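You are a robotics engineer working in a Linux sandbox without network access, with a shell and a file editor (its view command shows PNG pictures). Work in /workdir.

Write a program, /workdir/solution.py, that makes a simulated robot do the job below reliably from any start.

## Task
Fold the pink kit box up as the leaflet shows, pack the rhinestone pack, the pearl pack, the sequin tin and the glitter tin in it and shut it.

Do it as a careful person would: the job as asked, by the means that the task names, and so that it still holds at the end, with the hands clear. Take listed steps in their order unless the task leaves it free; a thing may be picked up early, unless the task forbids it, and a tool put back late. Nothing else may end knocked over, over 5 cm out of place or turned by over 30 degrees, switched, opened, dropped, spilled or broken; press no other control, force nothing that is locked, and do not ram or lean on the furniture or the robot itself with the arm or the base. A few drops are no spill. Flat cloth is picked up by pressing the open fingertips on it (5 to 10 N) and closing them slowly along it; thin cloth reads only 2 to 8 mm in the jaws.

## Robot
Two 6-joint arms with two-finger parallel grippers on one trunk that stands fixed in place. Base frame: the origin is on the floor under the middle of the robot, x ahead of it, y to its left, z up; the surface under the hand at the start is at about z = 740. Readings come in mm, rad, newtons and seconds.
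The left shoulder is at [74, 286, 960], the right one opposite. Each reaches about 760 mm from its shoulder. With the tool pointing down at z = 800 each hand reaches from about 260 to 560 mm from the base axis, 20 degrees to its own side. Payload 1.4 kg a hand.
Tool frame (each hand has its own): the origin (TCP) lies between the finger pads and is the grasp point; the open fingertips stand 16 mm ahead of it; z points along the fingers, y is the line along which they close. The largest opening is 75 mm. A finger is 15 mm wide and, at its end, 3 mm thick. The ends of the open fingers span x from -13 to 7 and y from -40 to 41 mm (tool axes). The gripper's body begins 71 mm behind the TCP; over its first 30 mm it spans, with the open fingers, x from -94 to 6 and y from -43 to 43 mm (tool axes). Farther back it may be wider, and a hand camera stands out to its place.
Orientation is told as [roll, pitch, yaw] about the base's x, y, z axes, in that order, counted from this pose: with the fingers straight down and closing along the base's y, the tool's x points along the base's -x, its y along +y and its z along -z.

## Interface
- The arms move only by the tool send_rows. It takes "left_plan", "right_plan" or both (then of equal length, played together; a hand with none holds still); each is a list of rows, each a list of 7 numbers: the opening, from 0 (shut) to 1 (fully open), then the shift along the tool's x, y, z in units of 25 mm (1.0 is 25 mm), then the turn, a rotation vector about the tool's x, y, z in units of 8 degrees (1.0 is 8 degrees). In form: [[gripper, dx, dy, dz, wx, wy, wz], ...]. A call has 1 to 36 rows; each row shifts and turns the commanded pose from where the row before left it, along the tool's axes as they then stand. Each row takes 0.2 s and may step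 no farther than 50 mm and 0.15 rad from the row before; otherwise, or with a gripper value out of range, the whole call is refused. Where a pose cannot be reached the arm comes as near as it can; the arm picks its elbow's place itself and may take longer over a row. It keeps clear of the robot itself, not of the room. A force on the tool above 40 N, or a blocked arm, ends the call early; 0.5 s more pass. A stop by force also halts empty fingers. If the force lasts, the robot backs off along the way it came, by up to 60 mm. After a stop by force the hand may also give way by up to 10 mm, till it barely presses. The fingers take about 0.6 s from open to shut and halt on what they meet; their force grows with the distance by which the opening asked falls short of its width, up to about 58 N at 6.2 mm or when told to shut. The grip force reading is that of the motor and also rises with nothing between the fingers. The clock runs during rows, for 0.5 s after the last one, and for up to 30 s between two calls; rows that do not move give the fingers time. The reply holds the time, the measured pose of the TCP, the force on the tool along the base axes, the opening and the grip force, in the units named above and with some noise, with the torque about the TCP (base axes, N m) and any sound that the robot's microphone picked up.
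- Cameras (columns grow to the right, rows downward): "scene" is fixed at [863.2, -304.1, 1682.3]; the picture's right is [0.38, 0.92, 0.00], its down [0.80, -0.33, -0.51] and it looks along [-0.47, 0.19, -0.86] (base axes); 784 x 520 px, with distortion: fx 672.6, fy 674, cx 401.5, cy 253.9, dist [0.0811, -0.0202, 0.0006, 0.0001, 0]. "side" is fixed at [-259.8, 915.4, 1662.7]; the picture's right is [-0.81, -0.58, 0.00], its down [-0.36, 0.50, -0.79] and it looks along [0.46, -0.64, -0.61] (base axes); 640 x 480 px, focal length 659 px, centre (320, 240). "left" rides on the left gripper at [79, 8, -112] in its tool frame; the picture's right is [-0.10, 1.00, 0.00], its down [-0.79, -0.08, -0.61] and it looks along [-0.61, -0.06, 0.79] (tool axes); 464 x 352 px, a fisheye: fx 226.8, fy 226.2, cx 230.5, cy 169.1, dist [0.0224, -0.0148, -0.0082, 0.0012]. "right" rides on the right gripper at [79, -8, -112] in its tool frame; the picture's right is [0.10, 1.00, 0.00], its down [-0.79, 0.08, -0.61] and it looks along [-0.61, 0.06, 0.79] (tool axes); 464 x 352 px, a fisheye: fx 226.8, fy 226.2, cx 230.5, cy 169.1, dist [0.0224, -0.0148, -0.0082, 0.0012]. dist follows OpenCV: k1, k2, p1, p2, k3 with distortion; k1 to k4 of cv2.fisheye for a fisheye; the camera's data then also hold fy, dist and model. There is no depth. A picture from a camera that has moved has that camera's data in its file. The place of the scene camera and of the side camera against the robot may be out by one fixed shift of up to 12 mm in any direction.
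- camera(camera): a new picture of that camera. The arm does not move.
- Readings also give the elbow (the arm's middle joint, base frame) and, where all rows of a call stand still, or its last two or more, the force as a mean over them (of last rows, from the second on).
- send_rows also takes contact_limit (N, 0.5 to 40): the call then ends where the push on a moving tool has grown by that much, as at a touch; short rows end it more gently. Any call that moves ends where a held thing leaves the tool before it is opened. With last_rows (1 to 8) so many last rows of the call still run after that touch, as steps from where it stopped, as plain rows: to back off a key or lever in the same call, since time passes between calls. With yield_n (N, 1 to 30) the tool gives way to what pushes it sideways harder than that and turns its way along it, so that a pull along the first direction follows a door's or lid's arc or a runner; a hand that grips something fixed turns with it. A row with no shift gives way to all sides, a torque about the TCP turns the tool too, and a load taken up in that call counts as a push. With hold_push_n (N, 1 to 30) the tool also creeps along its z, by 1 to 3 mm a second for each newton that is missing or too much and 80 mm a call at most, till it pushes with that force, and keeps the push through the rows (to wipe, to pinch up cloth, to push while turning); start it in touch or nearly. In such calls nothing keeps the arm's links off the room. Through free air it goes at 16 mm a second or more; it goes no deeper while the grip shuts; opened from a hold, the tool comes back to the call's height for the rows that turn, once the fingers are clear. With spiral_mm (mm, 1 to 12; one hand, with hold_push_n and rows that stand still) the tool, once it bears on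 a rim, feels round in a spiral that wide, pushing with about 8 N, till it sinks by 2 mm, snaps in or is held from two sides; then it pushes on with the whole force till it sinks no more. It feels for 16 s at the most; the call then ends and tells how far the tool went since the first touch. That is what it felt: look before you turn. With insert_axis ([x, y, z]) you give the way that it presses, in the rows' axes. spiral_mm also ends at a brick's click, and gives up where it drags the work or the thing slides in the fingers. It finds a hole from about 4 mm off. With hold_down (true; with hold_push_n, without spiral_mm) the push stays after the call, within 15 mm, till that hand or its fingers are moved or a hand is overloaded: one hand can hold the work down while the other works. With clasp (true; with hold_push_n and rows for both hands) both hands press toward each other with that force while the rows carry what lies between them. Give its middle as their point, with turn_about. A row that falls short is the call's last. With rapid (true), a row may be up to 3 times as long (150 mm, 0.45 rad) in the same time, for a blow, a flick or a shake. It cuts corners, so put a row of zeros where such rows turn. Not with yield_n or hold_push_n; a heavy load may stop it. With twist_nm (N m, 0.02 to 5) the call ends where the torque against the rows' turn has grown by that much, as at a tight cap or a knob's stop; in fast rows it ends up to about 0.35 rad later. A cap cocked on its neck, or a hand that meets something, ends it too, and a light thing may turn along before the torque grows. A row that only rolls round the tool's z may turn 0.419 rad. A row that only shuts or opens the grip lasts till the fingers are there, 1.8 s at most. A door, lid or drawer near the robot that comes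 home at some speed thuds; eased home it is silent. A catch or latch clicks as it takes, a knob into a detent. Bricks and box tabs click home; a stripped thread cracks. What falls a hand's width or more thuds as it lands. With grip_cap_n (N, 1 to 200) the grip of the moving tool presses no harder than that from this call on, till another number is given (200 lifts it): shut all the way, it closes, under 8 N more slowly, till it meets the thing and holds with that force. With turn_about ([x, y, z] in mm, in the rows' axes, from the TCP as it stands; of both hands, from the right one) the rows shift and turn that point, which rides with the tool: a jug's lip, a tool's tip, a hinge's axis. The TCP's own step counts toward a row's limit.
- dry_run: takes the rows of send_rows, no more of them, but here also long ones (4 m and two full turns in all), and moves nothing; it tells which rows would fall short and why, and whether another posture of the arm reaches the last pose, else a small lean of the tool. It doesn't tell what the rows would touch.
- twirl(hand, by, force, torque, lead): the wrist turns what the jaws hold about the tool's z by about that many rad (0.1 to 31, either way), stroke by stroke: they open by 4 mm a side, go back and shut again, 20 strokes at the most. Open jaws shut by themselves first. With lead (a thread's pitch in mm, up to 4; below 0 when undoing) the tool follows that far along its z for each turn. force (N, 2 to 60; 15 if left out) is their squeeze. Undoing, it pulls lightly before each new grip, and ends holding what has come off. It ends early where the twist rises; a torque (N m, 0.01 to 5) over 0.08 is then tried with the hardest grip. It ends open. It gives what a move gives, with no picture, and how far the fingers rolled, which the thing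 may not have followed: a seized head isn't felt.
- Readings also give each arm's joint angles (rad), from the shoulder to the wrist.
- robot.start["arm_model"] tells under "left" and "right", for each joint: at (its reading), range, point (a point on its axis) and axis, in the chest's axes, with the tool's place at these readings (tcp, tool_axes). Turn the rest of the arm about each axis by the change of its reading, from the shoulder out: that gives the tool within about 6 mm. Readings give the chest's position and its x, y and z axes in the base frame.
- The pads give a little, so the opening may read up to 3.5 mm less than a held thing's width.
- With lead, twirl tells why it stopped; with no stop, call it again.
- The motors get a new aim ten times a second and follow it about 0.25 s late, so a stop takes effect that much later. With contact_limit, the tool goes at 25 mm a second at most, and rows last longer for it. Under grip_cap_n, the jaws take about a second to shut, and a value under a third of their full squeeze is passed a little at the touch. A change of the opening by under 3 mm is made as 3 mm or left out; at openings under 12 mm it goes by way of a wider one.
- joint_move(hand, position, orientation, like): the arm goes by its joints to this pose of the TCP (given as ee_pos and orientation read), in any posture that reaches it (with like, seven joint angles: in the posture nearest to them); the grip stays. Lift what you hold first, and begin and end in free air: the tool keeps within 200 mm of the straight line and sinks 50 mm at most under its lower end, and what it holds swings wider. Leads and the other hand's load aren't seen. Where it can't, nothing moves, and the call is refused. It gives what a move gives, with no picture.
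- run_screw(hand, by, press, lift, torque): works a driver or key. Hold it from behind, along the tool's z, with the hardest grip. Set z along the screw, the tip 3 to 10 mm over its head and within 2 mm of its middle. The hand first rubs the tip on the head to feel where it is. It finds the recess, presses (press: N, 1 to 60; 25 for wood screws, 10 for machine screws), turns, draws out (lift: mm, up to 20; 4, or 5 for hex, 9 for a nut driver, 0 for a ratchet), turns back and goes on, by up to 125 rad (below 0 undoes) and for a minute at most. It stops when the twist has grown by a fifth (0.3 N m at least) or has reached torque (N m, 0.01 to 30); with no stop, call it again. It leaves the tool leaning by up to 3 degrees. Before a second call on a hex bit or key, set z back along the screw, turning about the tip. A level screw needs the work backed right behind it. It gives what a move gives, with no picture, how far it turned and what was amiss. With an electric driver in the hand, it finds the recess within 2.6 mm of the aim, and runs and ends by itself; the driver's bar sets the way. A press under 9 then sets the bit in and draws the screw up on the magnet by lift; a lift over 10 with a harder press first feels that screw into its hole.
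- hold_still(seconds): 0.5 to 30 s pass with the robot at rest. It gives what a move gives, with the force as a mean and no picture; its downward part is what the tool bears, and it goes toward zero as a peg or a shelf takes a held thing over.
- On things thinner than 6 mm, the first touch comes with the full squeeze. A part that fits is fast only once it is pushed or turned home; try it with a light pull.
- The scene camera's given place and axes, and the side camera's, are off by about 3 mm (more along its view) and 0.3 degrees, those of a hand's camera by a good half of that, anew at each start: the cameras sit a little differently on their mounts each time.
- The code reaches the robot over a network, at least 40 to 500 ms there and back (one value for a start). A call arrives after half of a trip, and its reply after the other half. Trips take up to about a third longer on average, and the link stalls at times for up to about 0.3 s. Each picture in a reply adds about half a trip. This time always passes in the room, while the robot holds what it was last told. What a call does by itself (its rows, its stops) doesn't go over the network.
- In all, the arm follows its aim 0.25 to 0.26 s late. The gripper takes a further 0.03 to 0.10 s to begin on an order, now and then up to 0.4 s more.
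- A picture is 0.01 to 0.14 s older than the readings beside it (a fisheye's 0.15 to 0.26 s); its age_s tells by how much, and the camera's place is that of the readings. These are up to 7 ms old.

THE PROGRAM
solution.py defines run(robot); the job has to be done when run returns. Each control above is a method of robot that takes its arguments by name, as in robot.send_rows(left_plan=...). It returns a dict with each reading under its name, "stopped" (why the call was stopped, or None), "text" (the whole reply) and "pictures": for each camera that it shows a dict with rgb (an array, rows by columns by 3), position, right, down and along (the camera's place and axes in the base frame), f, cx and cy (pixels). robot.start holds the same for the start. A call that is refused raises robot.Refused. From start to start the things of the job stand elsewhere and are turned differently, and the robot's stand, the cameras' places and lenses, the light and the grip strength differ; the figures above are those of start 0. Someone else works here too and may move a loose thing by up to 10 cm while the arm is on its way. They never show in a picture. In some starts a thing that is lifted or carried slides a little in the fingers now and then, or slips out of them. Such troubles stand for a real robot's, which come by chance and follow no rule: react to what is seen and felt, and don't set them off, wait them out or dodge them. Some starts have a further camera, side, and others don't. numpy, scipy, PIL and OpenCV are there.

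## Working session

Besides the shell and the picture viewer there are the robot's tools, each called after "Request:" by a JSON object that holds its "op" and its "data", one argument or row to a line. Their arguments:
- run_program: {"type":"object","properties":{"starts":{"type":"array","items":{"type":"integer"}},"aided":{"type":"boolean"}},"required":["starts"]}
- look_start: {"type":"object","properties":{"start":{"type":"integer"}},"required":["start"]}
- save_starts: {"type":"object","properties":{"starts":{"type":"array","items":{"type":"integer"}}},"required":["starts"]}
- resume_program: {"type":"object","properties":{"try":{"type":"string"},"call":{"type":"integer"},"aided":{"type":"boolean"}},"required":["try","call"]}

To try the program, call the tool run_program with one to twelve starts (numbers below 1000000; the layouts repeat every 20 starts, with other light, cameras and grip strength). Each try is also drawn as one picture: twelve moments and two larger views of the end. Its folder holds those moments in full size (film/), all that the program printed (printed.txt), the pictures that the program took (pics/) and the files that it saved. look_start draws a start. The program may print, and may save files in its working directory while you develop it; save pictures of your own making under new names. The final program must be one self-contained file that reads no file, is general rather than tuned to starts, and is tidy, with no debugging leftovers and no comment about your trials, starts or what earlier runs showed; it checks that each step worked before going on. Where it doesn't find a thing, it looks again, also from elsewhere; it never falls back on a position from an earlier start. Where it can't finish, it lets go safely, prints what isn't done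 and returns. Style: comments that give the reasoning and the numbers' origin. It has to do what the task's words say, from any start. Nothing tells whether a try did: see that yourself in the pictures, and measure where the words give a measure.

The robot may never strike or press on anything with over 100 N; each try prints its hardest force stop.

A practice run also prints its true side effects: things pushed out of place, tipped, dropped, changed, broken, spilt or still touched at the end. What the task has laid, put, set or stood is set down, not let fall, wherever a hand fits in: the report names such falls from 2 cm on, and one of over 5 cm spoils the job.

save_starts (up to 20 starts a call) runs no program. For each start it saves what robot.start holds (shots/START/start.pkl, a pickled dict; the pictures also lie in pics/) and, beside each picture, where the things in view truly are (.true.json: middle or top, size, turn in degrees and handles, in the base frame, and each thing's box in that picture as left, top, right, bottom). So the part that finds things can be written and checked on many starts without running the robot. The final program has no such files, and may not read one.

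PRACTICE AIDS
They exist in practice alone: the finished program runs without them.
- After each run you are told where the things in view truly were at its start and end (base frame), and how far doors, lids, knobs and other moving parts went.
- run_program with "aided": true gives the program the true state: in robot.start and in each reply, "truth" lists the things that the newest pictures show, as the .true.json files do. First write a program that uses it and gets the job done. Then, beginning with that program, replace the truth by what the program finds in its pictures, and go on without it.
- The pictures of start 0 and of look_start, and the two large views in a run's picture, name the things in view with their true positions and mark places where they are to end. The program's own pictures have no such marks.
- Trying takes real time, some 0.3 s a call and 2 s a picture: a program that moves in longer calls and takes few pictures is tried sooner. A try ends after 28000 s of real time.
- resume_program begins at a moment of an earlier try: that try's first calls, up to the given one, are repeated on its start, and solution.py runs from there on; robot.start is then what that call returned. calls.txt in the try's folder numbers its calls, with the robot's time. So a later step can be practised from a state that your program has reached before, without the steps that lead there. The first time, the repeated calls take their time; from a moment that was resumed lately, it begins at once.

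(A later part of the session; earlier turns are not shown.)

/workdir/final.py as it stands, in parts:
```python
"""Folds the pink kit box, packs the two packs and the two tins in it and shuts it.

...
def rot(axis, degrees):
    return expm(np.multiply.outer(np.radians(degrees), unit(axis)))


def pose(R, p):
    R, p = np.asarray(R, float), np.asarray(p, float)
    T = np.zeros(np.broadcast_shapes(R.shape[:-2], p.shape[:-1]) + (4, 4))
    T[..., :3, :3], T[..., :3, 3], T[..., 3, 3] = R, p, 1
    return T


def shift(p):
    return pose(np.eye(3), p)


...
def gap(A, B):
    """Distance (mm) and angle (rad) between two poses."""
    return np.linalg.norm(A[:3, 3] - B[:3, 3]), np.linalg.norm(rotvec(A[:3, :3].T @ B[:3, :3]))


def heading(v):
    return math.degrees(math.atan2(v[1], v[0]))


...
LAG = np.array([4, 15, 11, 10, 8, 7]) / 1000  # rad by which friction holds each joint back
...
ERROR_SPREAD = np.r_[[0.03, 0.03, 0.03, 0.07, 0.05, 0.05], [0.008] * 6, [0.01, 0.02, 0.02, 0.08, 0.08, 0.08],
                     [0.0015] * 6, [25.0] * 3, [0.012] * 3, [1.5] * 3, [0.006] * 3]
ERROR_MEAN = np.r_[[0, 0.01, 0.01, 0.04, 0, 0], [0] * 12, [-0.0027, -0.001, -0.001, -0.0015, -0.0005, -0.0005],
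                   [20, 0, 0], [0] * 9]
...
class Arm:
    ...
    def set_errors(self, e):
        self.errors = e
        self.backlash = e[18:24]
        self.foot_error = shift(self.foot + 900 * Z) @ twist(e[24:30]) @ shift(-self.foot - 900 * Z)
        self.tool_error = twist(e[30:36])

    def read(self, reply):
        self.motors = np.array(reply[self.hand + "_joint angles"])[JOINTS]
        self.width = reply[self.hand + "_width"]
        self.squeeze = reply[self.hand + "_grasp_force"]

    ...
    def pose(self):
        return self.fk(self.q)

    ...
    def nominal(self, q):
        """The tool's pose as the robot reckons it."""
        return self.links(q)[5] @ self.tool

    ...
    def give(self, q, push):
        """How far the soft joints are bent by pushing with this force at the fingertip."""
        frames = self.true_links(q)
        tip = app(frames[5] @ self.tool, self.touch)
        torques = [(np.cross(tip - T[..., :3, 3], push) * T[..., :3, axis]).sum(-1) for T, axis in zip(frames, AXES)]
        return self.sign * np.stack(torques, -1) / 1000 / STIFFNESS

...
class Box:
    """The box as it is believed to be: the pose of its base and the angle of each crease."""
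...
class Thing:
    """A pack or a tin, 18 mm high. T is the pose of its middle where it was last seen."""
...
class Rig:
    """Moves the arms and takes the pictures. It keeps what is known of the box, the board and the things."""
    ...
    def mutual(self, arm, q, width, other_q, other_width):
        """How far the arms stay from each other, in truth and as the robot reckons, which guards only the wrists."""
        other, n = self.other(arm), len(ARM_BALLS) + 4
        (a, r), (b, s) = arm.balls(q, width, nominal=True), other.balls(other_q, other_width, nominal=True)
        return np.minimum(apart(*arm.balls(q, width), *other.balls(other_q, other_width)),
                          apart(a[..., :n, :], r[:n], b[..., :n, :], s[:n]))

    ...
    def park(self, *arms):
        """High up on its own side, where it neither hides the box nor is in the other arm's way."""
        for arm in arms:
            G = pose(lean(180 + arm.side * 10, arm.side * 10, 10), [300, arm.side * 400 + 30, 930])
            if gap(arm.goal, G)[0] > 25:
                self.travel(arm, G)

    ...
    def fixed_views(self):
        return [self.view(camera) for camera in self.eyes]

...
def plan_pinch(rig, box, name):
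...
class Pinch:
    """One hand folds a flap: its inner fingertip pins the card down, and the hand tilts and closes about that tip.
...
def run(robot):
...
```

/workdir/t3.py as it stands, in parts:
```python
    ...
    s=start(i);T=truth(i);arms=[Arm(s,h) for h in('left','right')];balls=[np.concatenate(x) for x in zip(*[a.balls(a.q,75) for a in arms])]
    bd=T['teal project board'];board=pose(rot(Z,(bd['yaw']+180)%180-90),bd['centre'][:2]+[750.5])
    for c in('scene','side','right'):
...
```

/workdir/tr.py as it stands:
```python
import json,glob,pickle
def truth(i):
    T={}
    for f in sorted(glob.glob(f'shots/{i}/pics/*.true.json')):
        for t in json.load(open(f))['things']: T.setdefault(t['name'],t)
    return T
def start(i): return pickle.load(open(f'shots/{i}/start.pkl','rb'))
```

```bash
# The sides go no farther, as their ears then meet the walls. The wings must pass inside the sides.
Flap = collections.namedtuple("Flap", "length places rest peak")
FLAPS = {"left side": Flap(53, [0, -28, 28, -55, 55], 81, 146), "right side": Flap(53, [0, -28, 28, -55, 55], 81, 146),
         "left lid wing": Flap(45.5, [-10, 5, -25], 87, 152), "right lid wing": Flap(45.5, [10, -5, 25], 87, 152),
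         "lid flap": Flap(46.3, [0, -15, 15], 55, 104)}
PIN = 22  # N on the inner fingertip: less lets the blank creep, and the robot stops at 40
LEAD = 103  # mm that the command may run ahead of the hand before the robot takes the arm for blocked


def profile(length, angle):
    """A flap seen along its crease: points up its outer face, and last the inner corner of its edge."""
    along, across = polar(1, angle), polar(1.5, angle + 90)
    return np.vstack([np.outer(np.linspace(0, length, 50), along) - across, length * along + across])


def pin_depth(length, angle):
    """How far inside the crease the inner fingertip stands: close for lifting, far in to leave room for bending over."""
    return min(14 if angle < 20 else 20 if angle < 40 else 58, 68 - profile(length, angle)[:, 0].max())


def plan_pinch(rig, box, name):
    flap, F, angle = FLAPS[name], box.crease(name), box.angles[name]
    depth = pin_depth(flap.length, angle)
    tops = [17] if angle < 3.5 else [36, 30, 24] if angle < 40 else [32, 26, 20]  # how far the hand tilts
    y, flip, roll, top = grid(flap.places, [1, -1], [0, -12, 12, -24, 24], tops)
    G = np.stack([jaws_at(F, y, flip, roll, tilt, width, x, z) for tilt, width, x, z in
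                  ((-2, 75, -depth, 1.5), (top, 55, -depth, 4), (top, 75, -depth, 4), (0, 75, -min(depth, 25), 70))], 1)
    # The board has to back the inner fingertip, and the outer one too while that gropes for a low edge.
    backed = inside(rig.board, app(F, np.column_stack([0 * y + (flap.length if angle < 8 else -depth), y, 0 * y])))
    k, ways = np.flatnonzero(backed > 14), []
    for arm in rig.arms if len(k) else []:
        arm.touch = TIP
        q = arm.ik(G[k])[0][:, :3]
        pressing = q + arm.give(q, -18 * Z)
        spare = np.minimum(pressing - arm.limits[:, 0], arm.limits[:, 1] - pressing).min((1, 2))
        turn = np.abs(q[:, 0, 5] - arm.q_goal[5]) if gap(arm.goal, F)[0] < 200 else 0
        cost = (0.2 * abs(roll[k]) + 0.02 * abs(y[k] - flap.places[0]) + 0.7 * (max(tops) - top[k]) + 300 * short(spare, 0.06) + turn
                + 1.5 * short(LEAD, arm.lead(q[:, 1], -(PIN if angle < 25 else 18) * Z)) + 0.2 * short(70, arm.lead(q[:, 0], -PIN * Z)))
        ways += rig.ways(arm, G[k], cost, 75, [box], [y[k], flip[k], roll[k], top[k]], but=[name, PANELS[name][0]], push=PIN)[:1]
    return best(ways, f"pinch the {name}")


def plan_flap(rig, box, name):
    """The hardest of the pinches that this flap still needs."""
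    angles = [box.angles[name]] + [angle for angle in (25, 70) if angle > box.angles[name] + 10]
    return max((plan_pinch(rig, box.folded({name: angle}), name) for angle in angles), key=lambda way: way.score)


class Pinch:
    """One hand folds a flap: its inner fingertip pins the card down, and the hand tilts and closes about that tip.

    The card is too light to stay down while a crease bends, so the same hand has to hold it."""

    def __init__(self, rig, name):
        way = plan_pinch(rig, rig.box, name)
        self.rig, self.name, self.arm = rig, name, way.arm
        self.y, self.flip, self.roll, self.top = way.choice
        self.F, self.length, self.angle = rig.box.crease(name), FLAPS[name].length, rig.box.angles[name]
        self.depth = pin_depth(self.length, self.angle)
        edge = profile(self.length, self.angle)
        self.tilt = -2.3 if edge[-2, 1] < 6 else 0  # for a low edge, the outer tip goes down to the board
        self.width = min(72, self.depth + edge[:, 0].max())
        self.inner_tip = app(inv(self.at(0, 75, 0)), app(self.F, [0, self.y, 0]))

    def at(self, tilt, width, depth, up=0):
        return jaws_at(self.F, self.y, self.flip, self.roll, tilt, width, -depth, self.heel(tilt) + up)

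    @staticmethod
    def heel(tilt):
        """The pad's tip rises as the finger, 3 mm thick, rolls on to its back."""
        return 1.5 + 3 * max(0, math.sin(math.radians(tilt)))

    def in_jaws(self, angle, tilt):
        """The flap's profile as (across the jaws, up the pads) from the inner fingertip."""
        return (profile(self.length, angle) - [-self.depth, self.heel(tilt)]) @ spin(2, math.radians(tilt))[:2, :2]

    def press(self, G, step, share, **more):
        """Queues a move with the card pinned. The share is that of the inner finger in bearing the push."""
        arm = self.arm
        arm.touch = self.inner_tip * [1, share * self.width / 75, 1]
        return arm.to(G, step, -Z * PIN * min(1, LEAD / arm.lead(arm.ik(G)[0], -PIN * Z)), **more)

    def hover(self, G):
        distance, angle = gap(self.arm.goal, G)
        if distance > 170 or angle > 0.6 or self.arm.goal[2, 3] < LEVEL + 75:
            self.rig.park(self.rig.other(self.arm))
            self.rig.travel(self.arm, G, 75)
        else:
            self.arm.to(G, 20, grip=75)
            self.rig.play()

    def inspect(self):
        """From straight above, a low flap's angle hardly shows, so a second picture is taken from its inner side."""
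        views = []
        for depths in ((130, 90), (min(self.depth, 25),)):
            depth = next((depth for depth in depths if self.rig.ways(
                self.arm, self.at(0, 75, depth, 75)[None, None], np.zeros(1), 75, [self.rig.box], [])), None)
            if depth is not None:
                self.hover(self.at(0, 75, depth, 75))
                views.append(self.rig.view(self.arm.hand))
        self.rig.look(views, any_angle(self.name))

    def lift(self):
        """The outer pad grips the flap's edge by friction and carries it up as the hand tilts."""
        arm, flat = self.arm, self.angle < 3.5
        edge = self.in_jaws(self.angle, self.tilt)[-2]
        for _ in range(6):  # the jaws follow no step under 3 mm
            self.width -= 3.05
            self.press(self.at(self.tilt, self.width + 1, self.depth - 1), 3, 0.7, grip=self.width, rows=2).to()
            self.rig.play()
            if arm.squeeze >= 9.5:
                break
        bite, weak = edge[0] - self.width, 0
        for self.tilt in np.linspace(self.tilt, self.top, math.ceil((self.top - self.tilt) / 5) + 1)[1:]:
            while self.in_jaws(self.angle, self.tilt)[-2, 1] < max(0, edge[1]) and self.angle < 110:
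                self.angle += 0.5
            # The squeeze fades as the flap rises. But on the very end of the pad, closing would knock the edge off.
            needed = self.in_jaws(self.angle, self.tilt)[-2, 0] - bite
            if not flat and (needed < self.width - 2.5 and arm.squeeze < 12 or arm.squeeze < 6.5):
                self.width = max(8, min(needed, self.width - 3.05))
            self.press(self.at(self.tilt, self.width + 1, self.depth - 1), 30, 1, grip=self.width, rows=2).to(rows=3 if self.tilt > 12 else 1)
            self.rig.play()
            weak = weak + 1 if arm.squeeze < 2 else 0
            if weak == 2 or flat and arm.squeeze < 6.3:
                break

    def bend_over(self, peak):
        """The outer finger pushes the flap's face over, toward the inner one."""
        start, peak = self.angle, max(self.angle + 1, min(peak, 110 + 1.25 * self.depth))
        for angle in np.linspace(start, peak, math.ceil((peak - start) / 6) + 1)[1:]:
            tilt = self.top * min(1, (angle - start) / max(105 - start, 25))
            if angle > 110:  # the outer fingertip must stay on the flap
                tilt = min(tilt, heading(self.in_jaws(angle, 0)[31]))
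            flap = self.in_jaws(angle, tilt)
            if flap[:, 0].min() < 2:
                break
            self.angle, self.tilt, self.width = angle, tilt, flap[flap[:, 1] > -0.5, 0].max()
            self.press(self.at(tilt, self.width, self.depth), 20, np.interp(angle, [120, 170], [1, 0]), grip=self.width)
        self.rig.play()

    def fold(self, peak, hold):
        rig, arm, start = self.rig, self.arm, self.angle
        opening = min(75, self.width + 9)
        self.hover(self.at(self.tilt, opening, self.depth, 75))
        arm.to(self.at(self.tilt, opening, self.depth, 60), 15, grip=opening).to(self.at(self.tilt, opening, self.depth, 7), 12)
        arm.to(self.at(self.tilt, opening, self.depth), 3, -3 * Z)
        self.press(arm.goal, 3, 0.15 if self.tilt < 0 else 1)
        with contextlib.suppress(Slipped):
            self.lift() if start < 40 else self.bend_over(peak)
            if start > 12 or arm.squeeze > 2:
                rig.wait(hold)
        rig.box = rig.box.folded({self.name: max(start, min(0.6 * self.angle, 0.65 * (self.angle - 11)))})
        # The flap springs back against the outer finger, so the card stays pinned until the jaws are open.
        tilt = min(30, max(self.tilt, 25) if self.angle > 140 else self.tilt)
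        arm.touch = self.inner_tip
        arm.to(self.at(tilt, self.width, self.depth), 10, -10 * Z).to(self.at(tilt, 75, self.depth), 10, grip=75, rows=2)
        arm.to(self.at(min(tilt, 15), 75, self.depth, 8), 12, 0 * Z).to(self.at(0, 75, min(self.depth, 25), 75), 15)
        rig.play()


def raise_flap(rig, name):
    """Pinch by pinch, since each one takes the flap some 40 degrees beyond where it then stays."""
    flap, bends = FLAPS[name], 0
    for _ in tries(18, f"the {name} does not stay up"):
        with rig.recovering():
            if rig.box.angles[name] < 40 or score(lambda box: plan_pinch(rig, box, name), rig.box) == np.inf:
                bring(rig, lambda box: plan_flap(rig, box, name), good=25 if rig.box.angles[name] < 3.5 else 45)
            Pinch(rig, name).inspect()
            if rig.box.angles[name] >= flap.rest - 2 * max(0, bends - 2):
                return
            pinch = Pinch(rig, name)
            peak = flap.peak + 5 * max(0, bends - 1)
            bends += pinch.angle > flap.rest - 20
            pinch.fold(peak, 7 + 2 * bends)


def raise_sides(rig):
    """The handier side first: once it is up, the box can be slid by it."""
    for name in sorted(SIDES, key=lambda name: score(lambda box: plan_flap(rig, box, name), rig.box)):
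        raise_flap(rig, name)


EOF
cat > src/11_front.py <<'EOF'
# ---------------------------------------------------------------- the ears and the front wall

EARS = ["left back ear", "right back ear", "left front ear", "right front ear"]
FRONT = ["front wall", "wall top", "inner wall"]
LOCKED = dict(zip(FRONT, (89.5, 82, 97)))
FRONT_STATES = [LOCKED] + [dict(zip(FRONT, (wall, top, 0.4 * top))) for wall, top in zip(*grid(np.arange(0, 92, 4.0), np.arange(0, 100, 10.0)))]
# The shut fingers' outline, up to the height of a wall, in tool axes.
FINGERS = np.array([[x, s * (3 + 0.25 * (16 - z)), z] for x_low, z in ((-10, 16), (-13, 10), (-16, 4), (-20, -3), (-25, -9), (-30, -15), (-36, -21))
                    for x in (5, x_low) for s in (1, -1)])


def leans(arm, point, turns, tilts):
    """Tool axes for working at this point, with the turn and the lean of each."""
    turn, toward, by = grid(turns, np.arange(-90, 91, 30), tilts)
    k, azimuth = (by > 0) | (toward == 0), heading(point - arm.foot)
    return lean(azimuth + 180 + turn[k], azimuth + toward[k], by[k]), turn[k], by[k]


def pins(rig, arm, boxes):
    """Ways to pin the blank to the board with the shut fingertips, on the parts that still lie flat."""
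    points = app(boxes[0].T, [(u, s * v, 1.5) for s in (1, -1) for u, v in ((0, 175), (-55, 175), (55, 175), (0, 115), (0, 60))])
    points = points[inside(rig.board, points) > 10]
    R, turn, by = leans(arm, boxes[0].T[:3, 3], np.arange(-90, 91, 30), [0, 12, 24, 36, 48])
    corners = np.array([[x, y, 16] for x in (-10, 5) for y in (-3, 3)]) @ np.swapaxes(R, 1, 2)
    weight = np.exp(2 * (corners[..., 2:].min(1, keepdims=True) - corners[..., 2:]))
    lowest = (corners * weight).sum(1) / weight.sum(1)
    i, j = grid(np.arange(len(R)), np.arange(len(points)))
    G = np.stack([pose(R[i], points[j] - lowest[i] + z * Z) for z in (60, 8, 0)], 1)
    return rig.ways(arm, G, (0.15 * by + (by / 20) ** 2 + 0.01 * abs(turn))[i], 0, boxes, [], push=16)


def ear_poses(F, R, angles):
    """The shut fingers against an ear's outer face, 38 mm from its crease F and reaching down to its middle."""
    outline = (FINGERS - TIP) @ np.swapaxes(R, 1, 2)
    low = outline @ (F[:3, 1] * np.sign(F[2, 1])) < 25  # the part that is below the ear's upper edge
    poses = []
    for angle in angles:
        along, across = (F[:3, ::2] @ polar(1, angle + more) for more in (0, 90))
        tip = (F[:3, 3] + np.outer(38 - (outline @ along * low).sum(1) / low.sum(1), along)
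               - np.outer(1.5 + np.where(low, outline @ across, -99).max(1), across))
        poses.append(pose(R, tip - R @ TIP))
    return np.stack(poses, 1)


def plan_ear(rig, box, name, peak):
    F, pairs = box.crease(name), []
    for arm in rig.arms:
        R, turn, by = leans(arm, F[:3, 3], np.arange(-105, 106, 15), [0, 10, 20, 30, 40])
        G = ear_poses(F, R, np.linspace(box.angles[name] - 16, peak, 12))
        G = np.concatenate([shift(45 * Z) @ G[:, :1], G], 1)
        cost = 0.25 * by + 0.01 * abs(turn) + 500 * short(arm.ik(shift(50 * Z) @ G[:, 6])[1], 0.08)
        if pushers := rig.ways(arm, G, cost, 0, [box, box.folded({PANELS[name][0]: 93})], [], but=[name]):
            pairs += rig.pairs(pushers, pins(rig, rig.other(arm), [box, box.folded({name: 90})]))
    return best(pairs, f"fold the {name}")


def fold_ear(rig, name):
    """An ear that stays under 87 degrees stands in the way of its wall, so it is bent nearly flat against its side."""
    side = PANELS[name][0]
    for tried in tries(5, f"the {name} does not stay in"):
        with rig.recovering():
            if tried:
                point = app(rig.box.crease(name), [0, 0, 20])
                rig.look([rig.peer(point, 220 * Z + 60 * rig.box.crease(name)[:3, 0])], any_angle(side, 50, 96), any_angle(name))
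                if rig.box.angles[name] >= 89 - 2 * tried:
                    return
            way = bring(rig, lambda box: plan_ear(rig, box, name, 162 + 3 * tried), good=25)
            arm, holder = way.arm, way.holder.arm
            rig.park(arm)
            rig.travel(holder, way.holder.poses[0], 0)
            holder.to(way.holder.poses[1], 15).to(way.holder.poses[2], 4, -3 * Z).to(push=-16 * Z)
            rig.play()
            rig.travel(arm, way.poses[0], 0)
            for G in way.poses[1:]:
                arm.to(G, 12)
            rig.play()
            rig.wait(8)
            rig.box = rig.box.folded({name: 92})
            for G in way.poses[-2:5:-1]:
                arm.to(G, 12)
            arm.to(shift(50 * Z) @ arm.goal, 15)
            rig.play()
            rig.release(holder, 0, 60)


def fold_ears(rig):
    for name in EARS:
        fold_ear(rig, name)


def look_at_front(rig):
    """From above and a little aside, the walls' edges show as lines one behind the other."""
    offset = rig.box.T[:3, :3] @ [-70, -30, 260]
    rig.look([rig.peer(app(rig.box.T, [0, -100, 20]), offset)], FRONT_STATES, any_angle("inner wall"),
             *[any_angle(name, 50, 96) for name in SIDES])


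def along_crease(rig, arm, box, name, path, width, but, **more):
    """Ways to take the inner fingertip across the middle of a crease. Each step of the path: x, z, tilt, opening."""
    flip, roll = grid([1, -1], ROLLS[:5])
    G = np.stack([jaws_at(box.crease(name), 0, flip, roll, tilt, opening, x, z) for x, z, tilt, opening in path], 1)
    return rig.ways(arm, G, 0.4 * abs(roll), width, [box], [flip, roll], but=but, **more)


def plan_raise(rig, box):
    """One hand tips the blank up by a side, about the lid's end, so that a finger of the other gets under the front."""
    sweep = [(135, 75, -50, 0), (135, 26, -50, 0), (95, 26, -50, 0), (55, 32, -50, 0), (22, 42, -45, 0), (4, 46, -38, 0)]
    pairs = []
    for arm in rig.arms:
        holders = []
        for name in SIDES:
            angle = min(box.angles[name], 75)
            then = [(rolled(box.T, 349, -7), angle), (np.eye(4), angle), (np.eye(4), 92)]
            holders += side_grips(rig, rig.other(arm), box, name, then, [45, 30, 0])
        workers = along_crease(rig, arm, box, "front wall", sweep, 0, FRONT + EARS[2:])
        pairs += rig.pairs(workers, sorted(holders, key=lambda way: way.score))
    return best(pairs, "raise the front wall")


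def raise_front(rig):
    for tried in tries(5, "the front wall does not stay up"):
        with rig.recovering():
            if tried:
                look_at_front(rig)
                if rig.box.angles["front wall"] > 40:
                    return
            way = bring(rig, lambda box: plan_raise(rig, box), good=25)
            arm, holder, sweep, hold = way.arm, way.holder.arm, way.poses, way.holder.poses
            inward = -1.5 * rig.box.crease("front wall")[:3, 0]
            rig.park(arm)
            rig.grip(way.holder)
            holder.to(hold[2], 8)
            rig.play()
            rig.travel(arm, sweep[0], 0)
            arm.to(sweep[1], 12).to(sweep[2], 8)
            rig.play()
            holder.to(hold[3], 6).to(push=-12 * Z)
            arm.to(sweep[3], 7)
            rig.play()
            arm.to(sweep[4], 8, inward)
            rig.play()
            holder.to(hold[4], 5)
            arm.to(sweep[5], 6)
            rig.play()
            rig.wait(6)
            rig.box = rig.box.folded(dict(zip(FRONT, (52, 8, 2))) | {way.holder.choice[0]: 80})
            arm.to(sweep[4], 8, 0 * Z).to(sweep[3], 8).to(sweep[2], 12).to(sweep[0], 15)
            rig.play()
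            rig.release(holder, way.holder.width)


# The inner fingertip's way over the front wall and down its inner side, which takes the inner wall along:
# x and z from the crease, tilt, opening, then the push inward and down.
ROLL_OVER = [(-8, 80, -22, 65, 1, 0), (-25, 72, -15, 65, 2, 2), (-34, 56, -10, 65, 2, 4), (-32, 42, -5, 55, 1, 6),
             (-29, 30, 0, 36, 0, 7), (-26, 12, 0, 30, 0, 7), (-16, 6, 0, 19, 0, 4)]


def plan_roll(rig, box):
    """The side that leans out more is held upright, or its ear would stand above the front wall's upper crease."""
    start = min(box.angles["front wall"], 70) - 14
    entry = [(*polar(130, start + 8), -50, 0)] + [(*polar(80, angle), np.clip(angle - 92, -54, -22), 0) for angle in np.linspace(start, 96, 5)]
    path = entry + [step[:4] for step in ROLL_OVER] + [(-3.5, 85, 0, 35)]
    side, pairs = min(SIDES, key=box.angles.get), []
    for arm in rig.arms:
        workers = along_crease(rig, arm, box, "front wall", path, 45, FRONT + EARS[2:] + ["base"], push=10)
        pairs += rig.pairs(workers, side_grips(rig, rig.other(arm), box, side, [(np.eye(4), 90)], [45, 30, 0]))
    return best(pairs, "roll the inner wall over")


def straighten(rig, name):
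    """Bending an ear pushes its side out. Pushed upright, the side comes back to the best angle that it has had."""
    def plan(box):
        return best([way for arm in rig.arms for way in side_grips(rig, arm, box, name, [(np.eye(4), 93)], [0, 30, -30])], f"grip the {name}")

    way = bring(rig, plan)
    rig.park(rig.other(way.arm))
    rig.grip(way)
    way.arm.to(way.poses[2], 5).to(push=-12 * Z)
    rig.play()
    rig.wait(4)
    rig.box = rig.box.folded({name: 80})
    rig.release(way.arm, way.width)


def roll_over(rig, way):
    arm, holder, F = way.arm, way.holder.arm, rig.box.crease("front wall")

    def move(x, z, tilt, width, inward, down, grip=None, step=6, rows=1, **options):
        """The inner wall slips from the fingers as it snaps round, which the robot reports with a stop."""
        with contextlib.suppress(Slipped):
            holder.to(way.holder.poses[2], 5, -12 * Z)
            arm.to(jaws_at(F, 0, *way.choice, tilt, width, x, z), step, -inward * F[:3, 0] - down * Z, width if grip is None else grip, rows)
            rig.play(**options)

    rig.park(arm)
    rig.grip(way.holder)
    holder.to(way.holder.poses[2], 5).to(push=-12 * Z)
    rig.play()
    rig.travel(arm, way.poses[0], 0)
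    for G in way.poses[1:6]:
        arm.to(G, 8)
    more = 0
    for x, z, tilt, width, inward, down in ROLL_OVER:
        move(x, z, tilt, width, inward, down + more, rows=4)
        while arm.lag()[2] > 6 and down + more < 20:
            more += 3
            move(x, z, tilt, width, inward, down + more)
    move(-3.5, 6, 0, 0, 0, 3, step=3, rows=3)
    rig.wait(2)
    # The tabs now stand just above their slots. A light grip that slides down both walls takes them in.
    for squeeze, push in ((10, 15), (16, 20)):
        move(-10.5, 14, 0, 14, 0, 0, rows=3)
        move(-10.5, 36, 0, 14, 0, 0)
        move(-3.5, 36, 0, 0, 0, 0, rows=6, grip_cap_n=squeeze)
        move(-3.5, 22, 0, 0, 0, push, step=3)
        rig.wait(1)
        arm.to(push=0 * Z)
    arm.to(grip=30, rows=3)
    rig.play(grip_cap_n=200)
    rig.box = rig.box.folded(LOCKED | dict.fromkeys(SIDES + EARS[2:], 89.5))
    rig.release(arm, 30, 60)
    rig.release(holder, way.holder.width)


def lock_front(rig):
    """Unlocked, the front wall springs back by 30 degrees or more."""
    for tried in tries(5, "the front wall does not lock"):
        with rig.recovering():
            if tried:
                look_at_front(rig)
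                angles = rig.box.angles
                if angles["front wall"] > 82 and angles["wall top"] + angles["inner wall"] > 150:
                    rig.box = rig.box.folded(LOCKED | dict.fromkeys(SIDES + EARS[2:], 89.5))
                    return
            if rig.box.angles["front wall"] < 35:
                raise_front(rig)
            if rig.box.angles[free := max(SIDES, key=rig.box.angles.get)] < 77 or tried:
                straighten(rig, free)
            roll_over(rig, bring(rig, lambda box: plan_roll(rig, box)))


EOF
python3 - <<'EOF'
s=open('/workdir/src/05_see.py').read()
s=s.replace('''def any_angle(name):
    return [{name: angle} for angle in np.arange(0, 125, 2.0)]''','''def any_angle(name, least=0, most=124):
    return [{name: angle} for angle in np.arange(least, most + 1, 2.0)]''')
open('/workdir/src/05_see.py','w').write(s.rstrip('\n')+'\n\n\n')
EOF
cat > src/12_pack.py <<'EOF'
# ---------------------------------------------------------------- packing

FLOOR = LEVEL + 1.5
SLOTS = [(u, 2 + v) for u, v in itertools.product((-33, 33), (34, -34))]  # quarters of the box's floor
PAD = np.array([-4, 0, 9])  # in tool axes, the middle of the part of a pad that gets beside a thing


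def plan_pack(rig, box, thing):
    """A pack is taken across its 42 mm. The hand leans only about the jaws' line, alike at both ends, so it stays level."""
    middle, ways = thing.T[:3, 3], []
    taken = [other.in_box[:2, 3] for other in rig.things if other.in_box is not None]
    slots = np.array([slot for slot in SLOTS if all(np.linalg.norm(slot - at) > 45 for at in taken)] or SLOTS, float)
    turns = np.arange(0, 360, 30) if thing.round else np.array([0, 180])
    pick, place, by, slot = grid(heading(thing.T[:3, 1]) + turns, heading(box.T[:3, 0]) + np.arange(0, 360, 90),
                                 [0, -10, 10, -20, 20, -30, 30], np.arange(len(slots)))

    def held_at(point, yaw, level):
        """The fingertips' lowest corner is at this level."""
        R = lean(yaw, yaw, by)
        p = point - R @ PAD
        p[:, 2] = level - np.minimum((R @ [5, 0, 16])[:, 2], (R @ [-10, 0, 16])[:, 2])
        return pose(R, p)

    # The fingertips stay 3.5 mm above whatever lies under them.
    jaws = np.array([np.r_[polar(32, yaw + 90), 0] for yaw in pick])
    over_board = np.maximum(inside(rig.board, middle + jaws), inside(rig.board, middle - jaws)) > -14
    bottom = middle[2] - 9
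    level = np.maximum(bottom, np.where(over_board, LEVEL - 1.5, 0)) + 3.5
    grasp = held_at(middle, pick, level)
    put = held_at(app(box.T, np.pad(slots[slot], ((0, 0), (0, 1)))), place, FLOOR + level - bottom)
    G = np.stack([shift(65 * Z) @ grasp, grasp, put, shift(68 * Z) @ put], 1)
    # The far slots are filled first, and the packs lie lengthwise, which leaves room for the fingers between the rows.
    crosswise = abs(np.sin(np.radians(place - heading(box.T[:3, 1]))))
    cost = 0.35 * abs(by) + 2 * (level - bottom - 3.5) + 6 * crosswise * (not thing.round) - 0.03 * slots[slot] @ [0.5, 1]
    for arm in rig.arms:
        ways += rig.ways(arm, G, cost, 56, [box], [], but=[thing.name])[:1]
    return best(ways, f"pack the {thing.name}")


def is_packed(rig, thing):
    """Flat on the box's floor, and far enough from its walls to let the lid's wings and flap by."""
    corners = app(inv(rig.box.T) @ thing.T, thing.corners)
    return bool((np.abs(corners[:, :2] - [0, 6]) < [70, 73]).all())


def pick(rig, thing, way):
    """Finds the thing again from just above it, takes it and lifts it. Returns the way that it then goes."""
    for _ in tries(4, f"the {thing.name} keeps moving"):
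        rig.park(rig.other(way.arm))
        rig.travel(way.arm, way.poses[0], 75)
        if not thing.find([rig.view(way.arm.hand)], rig.board, rig.box):
            find_thing(rig, thing)
        way = plan_pack(rig, rig.box, thing)
        distance, angle = gap(way.arm.goal, way.poses[0])
        if distance < 15 and angle < 0.6:
            break
    arm = way.arm
    arm.to(way.poses[0], 10, grip=64, rows=2).to(shift(22 * Z) @ way.poses[1], 12).to(way.poses[1], 6).to()
    rig.play()
    arm.to(grip=0, rows=7)
    rig.play(grip_cap_n=20)
    if arm.width < 12:
        raise Failed(f"the {thing.name} was missed")
    return way


def carry(rig, thing, way):
    """Sets the thing down in its slot, or back where it was if the way there fails. It is never dropped."""
    arm, in_hand = way.arm, inv(way.poses[1]) @ thing.T
    thing.T = None
    for above, down in ((way.poses[3], way.poses[2]), (way.poses[0], way.poses[1])):
        try:
            rig.travel(arm, above, floor=840)
            arm.to(shift(14 * Z) @ down, 10).to(down, 4, -4 * Z).to(rows=2)
            rig.play()
            break
        except Slipped:
            raise
        except Failed as trouble:
            print("putting it back:", trouble)
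            arm.cancel()
    thing.T = arm.pose @ in_hand
    arm.to(push=0 * Z, grip=arm.width + 1).to(grip=min(75, arm.width + 13), rows=3).to(above, 12)
    rig.play(grip_cap_n=200)


def pack(rig, thing):
    for _ in tries(5, f"the {thing.name} is not packed"):
        with rig.recovering():
            find_thing(rig, thing)
            way = pick(rig, thing, bring(rig, lambda box: plan_pack(rig, box, thing), (380, 30)))
            carry(rig, thing, way)
            if thing.find(rig.look([rig.view(way.arm.hand)]), rig.board, rig.box) and is_packed(rig, thing):
                thing.in_box = inv(rig.box.T) @ thing.T
                return


EOF
cat > src/13_shut.py <<'EOF'
# ---------------------------------------------------------------- shutting

LID_FLAPS = ["lid flap", "left lid wing", "right lid wing"]
LID = carried("back wall")
TRAY = [name for name in NAMES if name not in LID]
LID_STATES = [{"back wall": wall, "lid": lid} for wall, lid in zip(*grid(np.arange(0, 91, 6.0), np.arange(0, 97, 6.0)))]
WALL, LID_LENGTH, BOX_LENGTH = 53, 163.5, 173


def behind_lid(angle, radius):
    """x and z, from the back wall's crease, of a fingertip behind the lid. Up to 90 degrees the wall turns, then the lid."""
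    if angle <= 90:
        return polar(radius + WALL, angle) + polar(5, angle - 90)
    return polar(radius, angle) + [4 * math.sin(math.radians(angle)), WALL - 1.5 * math.cos(math.radians(angle))]


def straddle(ajar):
    """The open jaws with the inner fingertip on the lid and the outer one behind the back wall, 12 mm below its top."""
    outer, along = np.array([3.5, WALL - 12]), polar(1, 180 - ajar)
    p = polar(1.5, 90 - ajar) + [0, WALL] - outer
    p = p + along * (math.sqrt((p @ along) ** 2 - p @ p + 75 ** 2) - p @ along)
    return *(outer + p), heading(-p), 75


def on_flap(ajar, flap):
    """x and z, from the front wall's crease, of the shut fingertips on the flap's face, 27 mm down it."""
    return (polar(LID_LENGTH, ajar) + polar(27, ajar - flap) + polar(1.5, ajar - flap + 90)) + [2.5 - BOX_LENGTH, WALL - 1.5]


def lid_path():
    """In under the lid's end, up behind it and down with it, the fingers leaning so that only their tips touch."""
    path = [(255, 130, -52, 0), (250, 22, -52, 0), (195, 22, -52, 0), (180, 40, -52, 0)]
    path += [(*behind_lid(angle, np.interp(angle, [90, 136], [120, 58])), np.interp(angle, [45, 80, 110, 142], [-52, -42, -42, -28]), 0)
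             for angle in range(22, 143, 6)]
    return path + [(*behind_lid(142, 58), tilt, 75) for tilt in (-28, -44)] + [straddle(ajar) for ajar in (36, 32, 26, 20, 16, 12, 0)]


def tuck_path(flap):
    """The flap is pushed in past the front wall by its face; its edge would stick on a finger."""
    points = ([on_flap(32, flap) + [28, 25]] + [on_flap(32, angle) for angle in np.linspace(flap - 15, 110, 6)]
              + [on_flap(ajar, 110) for ajar in (26, 20, 16, 12)] + [on_flap(12, 110) + [50, 15]])
    return [(*point, -35, 0) for point in points]


def front_grips(rig, arm, box):
    """Ways to tip the tray up by its front wall, and then to hook a fingertip over that wall, clear of the lid's flap."""
    F, (flip, roll) = box.crease("front wall"), grid([1, -1], ROLLS)
    grip, hook = jaws_at(F, 0, flip, roll, 0, 0, -3.5, 30), jaws_at(F, 0, flip, roll, -35, 10, -5, 55)
    G = np.stack([grip @ shift(-45 * Z), grip, rolled(box.T, -88, 13) @ grip, shift(18 * Z) @ hook, hook], 1)
    return rig.ways(arm, G, 0.2 * abs(roll), 28, [box], [], but=FRONT + EARS[2:] + ["base"], push=15)


def plan_shut(rig, box):
    """The arm on the lid's side brings the lid over. The other one holds the tray and then tucks the flap in."""
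    arm = min(rig.arms, key=lambda arm: np.linalg.norm(arm.foot - app(box.T, [0, 300, 0])))
    other = rig.other(arm)
    way = best(along_crease(rig, arm, box, "back wall", lid_path(), 0, NAMES, push=6), "bring the lid over")
    holder = best(front_grips(rig, other, box), "hold the tray")
    tucker = best(along_crease(rig, other, box, "front wall", tuck_path(box.angles["lid flap"]), 0, NAMES), "tuck the flap in")
    clear = min(rig.mutual(arm, way.q[:-6], 75, holder.q[-1], 10).min(), rig.mutual(arm, way.q[-5:-1], 75, tucker.q[-5:-1], 0).min())
    if clear < 5:
        raise Failed("the arms would meet over the lid")
    return way._replace(score=0.5 * (way.score + holder.score + tucker.score) + 0.4 * short(clear, 30), holder=holder)


def bring_lid_over(rig, way):
    """Leaves the lid some 36 degrees ajar, held down by the inner fingertip, with the outer one behind the back wall."""
    arm, holder, hold = way.arm, way.holder.arm, way.holder.poses
    flat = app(rig.box.frames()["lid"], [0, 303, 0])[2] < LEVEL + 42
    rig.park(arm)
    if flat:
        rig.grip(way.holder)
        holder.to(hold[2], 4)
        rig.play()
    rig.travel(arm, way.poses[0], 0, floor=900)
    arm.to(way.poses[1], 15).to(way.poses[2], 10)
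    rig.play()
    if flat:
        holder.to(hold[1], 4).to(grip=24, rows=3).to(hold[0], 15)
        rig.play()
    else:
        rig.travel(holder, hold[0], 24)
    rig.look([rig.view(holder.hand)], only=TRAY)  # the tray shifts as it is put down
    hold, F = best(front_grips(rig, holder, rig.box), "hold the tray").poses, rig.box.crease("back wall")
    holder.to(hold[3], 15, grip=10).to(hold[4], 4, -3 * Z).to(push=-15 * Z)
    rig.play()
    for x, z, tilt, width in lid_path()[3:-6]:
        arm.to(jaws_at(F, 0, *way.choice, tilt, width, x, z), 12 if width == 0 else 8, grip=width, rows=1 if width == 0 else 5)
    rig.box = rig.box.folded({"back wall": 90, "lid": 51})
    rig.play()
    away = -rig.box.T[:3, 1]
    holder.to(push=0 * Z).to(shift(15 * away + 10 * Z) @ hold[4], 8).to(shift(60 * away + 30 * Z) @ hold[4], 20, grip=0)
    holder.to(shift(90 * away + 70 * Z) @ hold[4], 15)
    rig.play()


def tuck(rig, way):
    """The flap is held in, past upright, until its edge is below the front wall's top; then it rubs down that wall."""
    arm, tucker = way.arm, rig.other(way.arm)
    F = rig.box.crease("back wall")
    lid = [jaws_at(F, 0, *way.choice, tilt, width, x, z) for x, z, tilt, width in lid_path()[-6:]]
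    arm.touch = app(inv(lid[0]), app(F, [straddle(32)[0], 0, straddle(32)[1]]))
    arm.to(lid[0], 4, -2 * Z)
    rig.play()
    rig.box = rig.box.folded({"lid": 54})
    rig.look([rig.view(tucker.hand)], any_angle("lid", 44, 64), any_angle("lid flap", 40, 90))
    push = best(along_crease(rig, tucker, rig.box, "front wall", tuck_path(rig.box.angles["lid flap"]), 0, NAMES), "tuck the flap in").poses
    inward = rig.box.T[:3, 1]
    tucker.to(push[0], 12).to(push[1], 6)
    for G, force in zip(push[2:7], (0, 1.5, 2.5, 3.5, 4)):
        tucker.to(G, 4, force * inward)
    rig.play()
    for G, beside in zip(lid[1:], push[7:-1]):
        arm.to(G, 4, -4 * Z, rows=5)
        tucker.to(beside, 4, rows=5)
        rig.play()
    tucker.to(push[-1], 8, 0 * Z)
    rig.play()
    arm.to(lid[-1], 3, -12 * Z)
    rig.play()
    rig.wait(8)
    arm.to(push=0 * Z).to(shift(70 * Z + 5 * inward) @ arm.goal, 8).to(shift(40 * Z + 90 * inward) @ arm.goal, 20)
    rig.box = rig.box.folded({"back wall": 89, "lid": 92, "lid flap": 86})
    rig.play()


def is_shut(box):
    return box.angles["back wall"] > 80 and box.angles["back wall"] + box.angles["lid"] > 174


def shut(rig):
    for tried in tries(4, "the lid does not stay shut"):
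        with rig.recovering():
            rig.park(*rig.arms)
            rig.look([], LID_STATES, any_angle("lid flap", 40, 110))
            if tried:
                offset = rig.box.T[:3, :3] @ [-60, -130, 230]
                rig.look([rig.peer(app(rig.box.T, [0, -50, 50]), offset)], LID_STATES, any_angle("lid flap", 40, 110))
                if is_shut(rig.box):
                    return
            way = bring(rig, lambda box: plan_shut(rig, box))
            bring_lid_over(rig, way)
            tuck(rig, way)


# ---------------------------------------------------------------- the job

def run(robot):
    rig = Rig(robot)
    steps = [("finding the blank", get_ready), ("the sides", raise_sides), ("the ears", fold_ears),
             ("the front wall", raise_front), ("the inner wall", lock_front)]
    steps += [(f"the {name}", lambda rig, name=name: raise_flap(rig, name)) for name in LID_FLAPS]
    steps += [(f"packing the {thing.name}", lambda rig, i=i: pack(rig, rig.things[i])) for i, thing in enumerate(rig.things)]
    steps += [("shutting the lid", shut)]
    for i, (what, step) in enumerate(steps):
        try:
            step(rig)
        except Failed as trouble:
            rig.let_go()
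            print(f"Gave up: {trouble}. Not done: {', '.join(what for what, _ in steps[i:])}.")
            break
        print("Done:", what)
    with contextlib.suppress(Failed):
        rig.park(*rig.arms)
EOF
cat src/*.py > final.py; python3 -m py_compile final.py && wc final.py
```

```text
 1970 13157 98469 final.py
```

```bash
cd /workdir; cat > mock2.py <<'EOF'
"""Kinematic dry run of src/: looks are no-ops, the arms follow perfectly.  usage: mock2.py starts [seed]"""
import sys,glob,os,time,io,contextlib,traceback
os.environ['OMP_NUM_THREADS']=os.environ['OPENBLAS_NUM_THREADS']='1'
exec(compile(''.join(open(f).read() for f in sorted(glob.glob('src/*.py'))),'final.py','exec'))
open('final.py','w').write(''.join(open(f).read() for f in sorted(glob.glob('src/*.py'))))
from tr import *
V=os.environ.get('V');seed=int(sys.argv[2]) if len(sys.argv)>2 else 0
class Robot:
    class Refused(Exception): pass
    def __init__(s,n): s.start=start(n);s.last=dict(s.start);s.t=0;s.pics=0;s.worst={}
    def reply(s): return s.last|dict(stopped=None,text='')
    def send_rows(s,**k):
        s.t+=.8
        for a in s.rig.arms:
            if (p:=k.get(a.hand+'_plan')):
                assert 1<=len(p)<=36 and np.isfinite(p).all()
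                s.last[a.hand+'_joint angles']=list(np.insert(a.sent[0]-a.backlash*a.way,2,0));s.last[a.hand+'_width']=75*p[-1][0] or 40*(sys._getframe(3).f_code.co_name=='pick');s.last[a.hand+'_grasp_force']=10;n=len(p)
                want=a.nominal(np.clip(a.sent[0]+(LAG-a.backlash)*a.way+a.give(*a.sent[:2]),a.limits[:,0]+.02,a.limits[:,1]-.02))
                if gap(a.command,want)[0]>2: note('CLIPPED',a.hand,np.round(gap(a.command,want),2),sys._getframe(3).f_code.co_name)
        s.t+=.2*n;L,R=s.rig.arms;c=s.rig.mutual(L,L.sent[0],L.sent[2],R.sent[0],R.sent[2])
        if c<8: note('CLOSE',round(c),sys._getframe(3).f_code.co_name)
        return s.reply()
    def hold_still(s,seconds): s.t+=seconds+.3;return s.reply()
def note(*x): print(*x)
def get_ready(rig):
    T=truth(N);b=T['pink kit box'];bd=T['teal project board'];rig.robot.rig=rig;rng=np.random.default_rng(seed*100+N)
    M=shift(np.r_[rng.uniform(-12,12,2),0]*(seed>0))
    rig.box=Box(M@pose(rot(Z,b['yaw']),b['centre'][:2]+[750.5]));rig.board=M@pose(rot(Z,(bd['yaw']+180)%180-90),bd['centre'][:2]+[750.5])
    for a in rig.arms: a.set_errors(ERROR_MEAN+ERROR_SPREAD*rng.normal(size=36)*.6*(seed>0))
    for t in rig.things: t.T=M@pose(rot(Z,T[t.name]['yaw']),T[t.name]['centre'])
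    rig.park(*rig.arms)
def view(rig,c): rig.robot.pics+=1;rig.robot.t+=.8*(c not in rig.eyes)+.4
def look(rig,views=(),*d,only=None): rig.fixed_views();return []
Rig.view,Rig.look=view,look;Thing.find=lambda *a:True
_drag,_bring,_fold=drag,bring,Pinch.fold
def drag(rig,T): print('drag(%d,%d,%d)'%(*T[:2,3],heading(T[:3,0])),end=' ');_drag(rig,T)
def bring(rig,plan,*a,**k):
    w=_bring(rig,plan,*a,**k);f=sys._getframe(1).f_code.co_name
    if f!='raise_flap' or V: print(f'{f[:5]}:{w.arm.hand[0]}{w.score:.0f}',end=' ')
    return w
def fold(p,*a): print(p.arm.hand[0]+'%.0f'%plan_pinch(p.rig,p.rig.box,p.name).score,end=' ');_fold(p,*a)
Pinch.fold=fold
for N in (range(20) if sys.argv[1]=='all' else map(int,sys.argv[1].split(','))):
    r=Robot(N);out=io.StringIO();t0=time.time()
    try:
        with contextlib.redirect_stdout(out): run(r)
    except Exception: print(''.join(traceback.format_exc().split('\n',3)[3:])[-1100:])
    L=[l.split('Done:')[0] if 'Done:' in l else l for l in out.getvalue().split('\n')];L=[l for i,l in enumerate(L) if l and l not in L[:i]]
    print(N,f'[{r.t:.0f}s {r.pics}p cpu {time.time()-t0:.0f}]','| '.join(L)[:int(os.environ.get('W',700))],flush=True)
EOF
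python3 mock2.py 10
```

```text
10 [1266s 159p cpu 52] l1 l2 l1 l1 l2 l13 l11 l4 l1 | fold_:l3 fold_:l1 fold_:r3 fold_:r3 | raise:r0 | lock_:r2 | l0 l0 l0 l0 | l3 l14 l4 l2 | pack:r21 | pack:l23 | pack:r22 | pack:r23 | shut:l5 
```

```bash
cd /workdir; (python3 mock2.py 0,1,2,3,4,5,6,7,8,9 > /tmp/m1.txt 2>&1 &  python3 mock2.py 11,12,13,14,15,16,17,18,19 > /tmp/m2.txt 2>&1; wait); cat /tmp/m1.txt /tmp/m2.txt
```

```text
0 [1321s 168p cpu 47] l0 l1 l1 l0 drag(389,103,1) l1 l11 l8 l2 l0 | fold_:l4 fold_:l2 fold_:r3 fold_:r3 | raise:r0 | lock_:r2 | l0 l0 l0 l0 | l0 l16 l15 l7 l2 | pack:r22 | pack:r23 | pack:l21 | pack:r25 | shut:l9 
1 [1385s 181p cpu 55] l0 l1 l2 l0 l9 l30 l30 l9 l9 l4 | fold_:l5 fold_:l1 fold_:r6 fold_:l6 | raise:r0 | drag(402,130,-1) lock_:r2 | l0 l0 l0 l0 | l3 l20 l17 l8 l8 l4 | pack:r23 | pack:l27 | pack:r29 | pack:l21 | drag(401,85,-1) shut:l8 
2 [1199s 152p cpu 56] l0 l4 l5 l2 l17 l41 l41 l12 l12 l12 l7 l1 | fold_:l5 fold_:l1 fold_:r4 fold_:r5 | raise:r0 | lock_:r3 | l0 l0 l0 l0 | l0 l1 l2 l0 | l10 l34 l31 l13 l8 | pack:r23 | letting go: no arm can pack the pearl pack| Gave up: the pearl pack is not packed. Not done: packing the pearl pack, packing the sequin tin, packing the glitter tin, shutting the lid.
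3 [1312s 169p cpu 37] l0 l3 l0 l0 drag(388,209,1) l0 l0 l0 l0 | fold_:l5 fold_:l3 fold_:r5 fold_:l6 | raise:r0 | lock_:r11 | l0 l0 l0 l0 | drag(361,88,1) l0 l11 l11 l4 l0 | pack:l20 | pack:r23 | pack:r22 | pack:r19 | shut:l7 
4 [1098s 149p cpu 56] l0 l0 l0 l0 l3 l4 l3 l1 | drag(395,77,45) fold_:l3 fold_:l2 fold_:r5 fold_:r8 | drag(395,77,35) raise:r14 | lock_:r15 | l8 l11 l9 l7 | drag(427,88,35) l7 l11 l8 l6 | l0 l0 l0 l0 | pack:l27 | letting go: no arm can pack the pearl pack| Gave up: the pearl pack is not packed. Not done: packing the pearl pack, packing the sequin tin, packing the glitter tin, shutting the lid.
5 [1281s 168p cpu 39] l0 l2 l3 l0 l5 l27 l27 l7 l4 | fold_:l5 fold_:l3 fold_:r6 fold_:l6 | raise:r0 | drag(400,78,0) lock_:r2 | l0 l0 l0 l0 | l4 l16 l16 l8 l3 | pack:r19 | pack:r27 | pack:r22 | pack:r23 | shut:l6 
6 [1395s 180p cpu 46] l0 l4 l4 l4 l2 l13 l37 l37 l11 l11 l5 | fold_:l4 fold_:l1 fold_:r4 fold_:l7 | raise:r0 | lock_:r11 | l0 l0 l0 l0 | l0 l4 l4 l3 | l9 l33 l30 l11 l11 l6 | pack:r35 | pack:l27 | drag(425,33,10) pack:r36 | pack:l22 | shut:l2 
7 [1285s 164p cpu 55] l0 l5 l0 l0 drag(369,101,0) l6 l7 l5 l1 | fold_:l3 fold_:l3 fold_:r3 fold_:r3 | raise:r0 | lock_:r2 | l0 l0 l0 l0 | l4 l7 l4 l0 | l0 l11 l11 l4 l0 | pack:r21 | pack:r22 | pack:r23 | shut:l9 
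8 [1307s 168p cpu 51] l3 l3 l1 l0 l3 l13 l13 l5 l1 | fold_:l5 fold_:l3 fold_:r3 fold_:r3 | raise:r0 | lock_:r2 | l0 l0 l0 l0 | l4 l22 l16 l7 l1 | pack:r22 | pack:r31 | pack:l25 | drag(394,76,1) shut:l5 
9 [1285s 164p cpu 44] l2 l3 l1 l0 l0 l9 l7 l2 l0 | fold_:l5 fold_:l2 fold_:r3 fold_:r6 | raise:r0 | lock_:r11 | l0 l0 l0 l0 | l0 l1 l0 l0 | l0 l11 l2 l0 | pack:l20 | drag(395,55,0) pack:r21 | pack:r22 | pack:r23 | shut:l4 
11 [1314s 174p cpu 52] l0 l3 l0 l0 drag(354,180,0) l12 l12 l9 l5 | fold_:l6 fold_:l3 fold_:r3 fold_:r5 | raise:r0 | lock_:r4 | l0 l0 l0 l0 | l22 l30 l16 l4 | l0 l10 l8 l0 l0 | pack:l23 | drag(324,30,0) pack:r25 | pack:r21 | drag(384,15,0) pack:r31 | shut:l3 
12 [4s 0p cpu 0] Gave up: no clear way for the right arm to [ 300. -370.  930.]. Not done: finding the blank, the sides, the ears, the front wall, the inner wall, the lid flap, the left lid wing, the right lid wing, packing the rhinestone pack, packing the pearl pack, packing the sequin tin, packing the glitter tin, shutting the lid.
13 [416s 113p cpu 14] l0 l10 l10 l10 l10 l10 l7 l11 drag(451,72,9) l24 letting go: the left arm does not reach [547. 146. 841.]| l24 letting go: the left arm does not reach [547. 146. 841.]| Gave up: the right side does not stay up. Not done: the sides, the ears, the front wall, the inner wall, the lid flap, the left lid wing, the right lid wing, packing the rhinestone pack, packing the pearl pack, packing the sequin tin, packing the glitter tin, shutting the lid.
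14 [1320s 169p cpu 51] l0 l3 l0 l0 drag(382,96,0) l2 l3 l1 l0 | fold_:l3 fold_:l3 fold_:r3 fold_:r3 | raise:r0 | lock_:r2 | l0 l0 l0 l0 | l1 l1 l0 l0 | drag(397,81,10) l0 l16 l11 l4 l0 | pack:r21 | pack:r22 | pack:l20 | pack:r34 | shut:l5 
15 [1279s 164p cpu 41] l1 l1 l0 l0 l0 l11 l3 l0 | fold_:l5 fold_:l3 fold_:r3 fold_:l7 | raise:r0 | lock_:r11 | l0 l0 l0 l0 | l0 l11 l11 l4 l0 | drag(354,45,0) pack:r18 | pack:r20 | pack:r26 | pack:l22 | shut:l4 
16 [1433s 190p cpu 46] l0 l5 l5 l5 l4 drag(440,145,0) l13 l38 l38 l11 l11 l6 | fold_:l4 fold_:l1 fold_:r3 fold_:r6 | raise:r0 | lock_:r11 | l0 l0 l0 l0 | l0 l3 l4 l1 | l8 l36 l33 l12 l12 l8 | pack:l20 | drag(380,85,-10) pack:r21 | pack:r22 | pack:r23 | drag(395,85,0) shut:l7 
17 [1402s 180p cpu 46] l0 l4 l5 l2 l17 l39 l39 l12 l12 l12 l7 l1 | fold_:l5 fold_:l1 fold_:r4 fold_:r5 | raise:r0 | lock_:r2 | l0 l0 l0 l0 | l0 l1 l2 l0 | l9 l33 l30 l12 l8 | pack:r23 | pack:r25 | drag(370,45,0) pack:r20 | pack:r22 | shut:l4 
18 [1246s 160p cpu 44] l0 l0 l0 l0 l4 l14 l13 l3 | fold_:l5 fold_:l3 fold_:r6 fold_:l6 | raise:r0 | drag(366,99,1) lock_:r2 | l0 l0 l0 l0 | l5 l8 l6 l1 | l0 l12 l4 l2 | pack:l26 | pack:r21 | pack:r22 | pack:r23 | shut:l8 
19 [1331s 172p cpu 53] l0 l1 l2 l0 l5 l22 l22 l6 l4 | fold_:l5 fold_:l3 fold_:r6 fold_:l6 | raise:r0 | lock_:r12 | l0 l0 l0 l0 | l0 l2 l3 l2 | l5 l22 l19 l10 l10 l5 | drag(347,59,0) pack:r18 | pack:r21 | pack:r22 | pack:l23 | shut:l4 
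```

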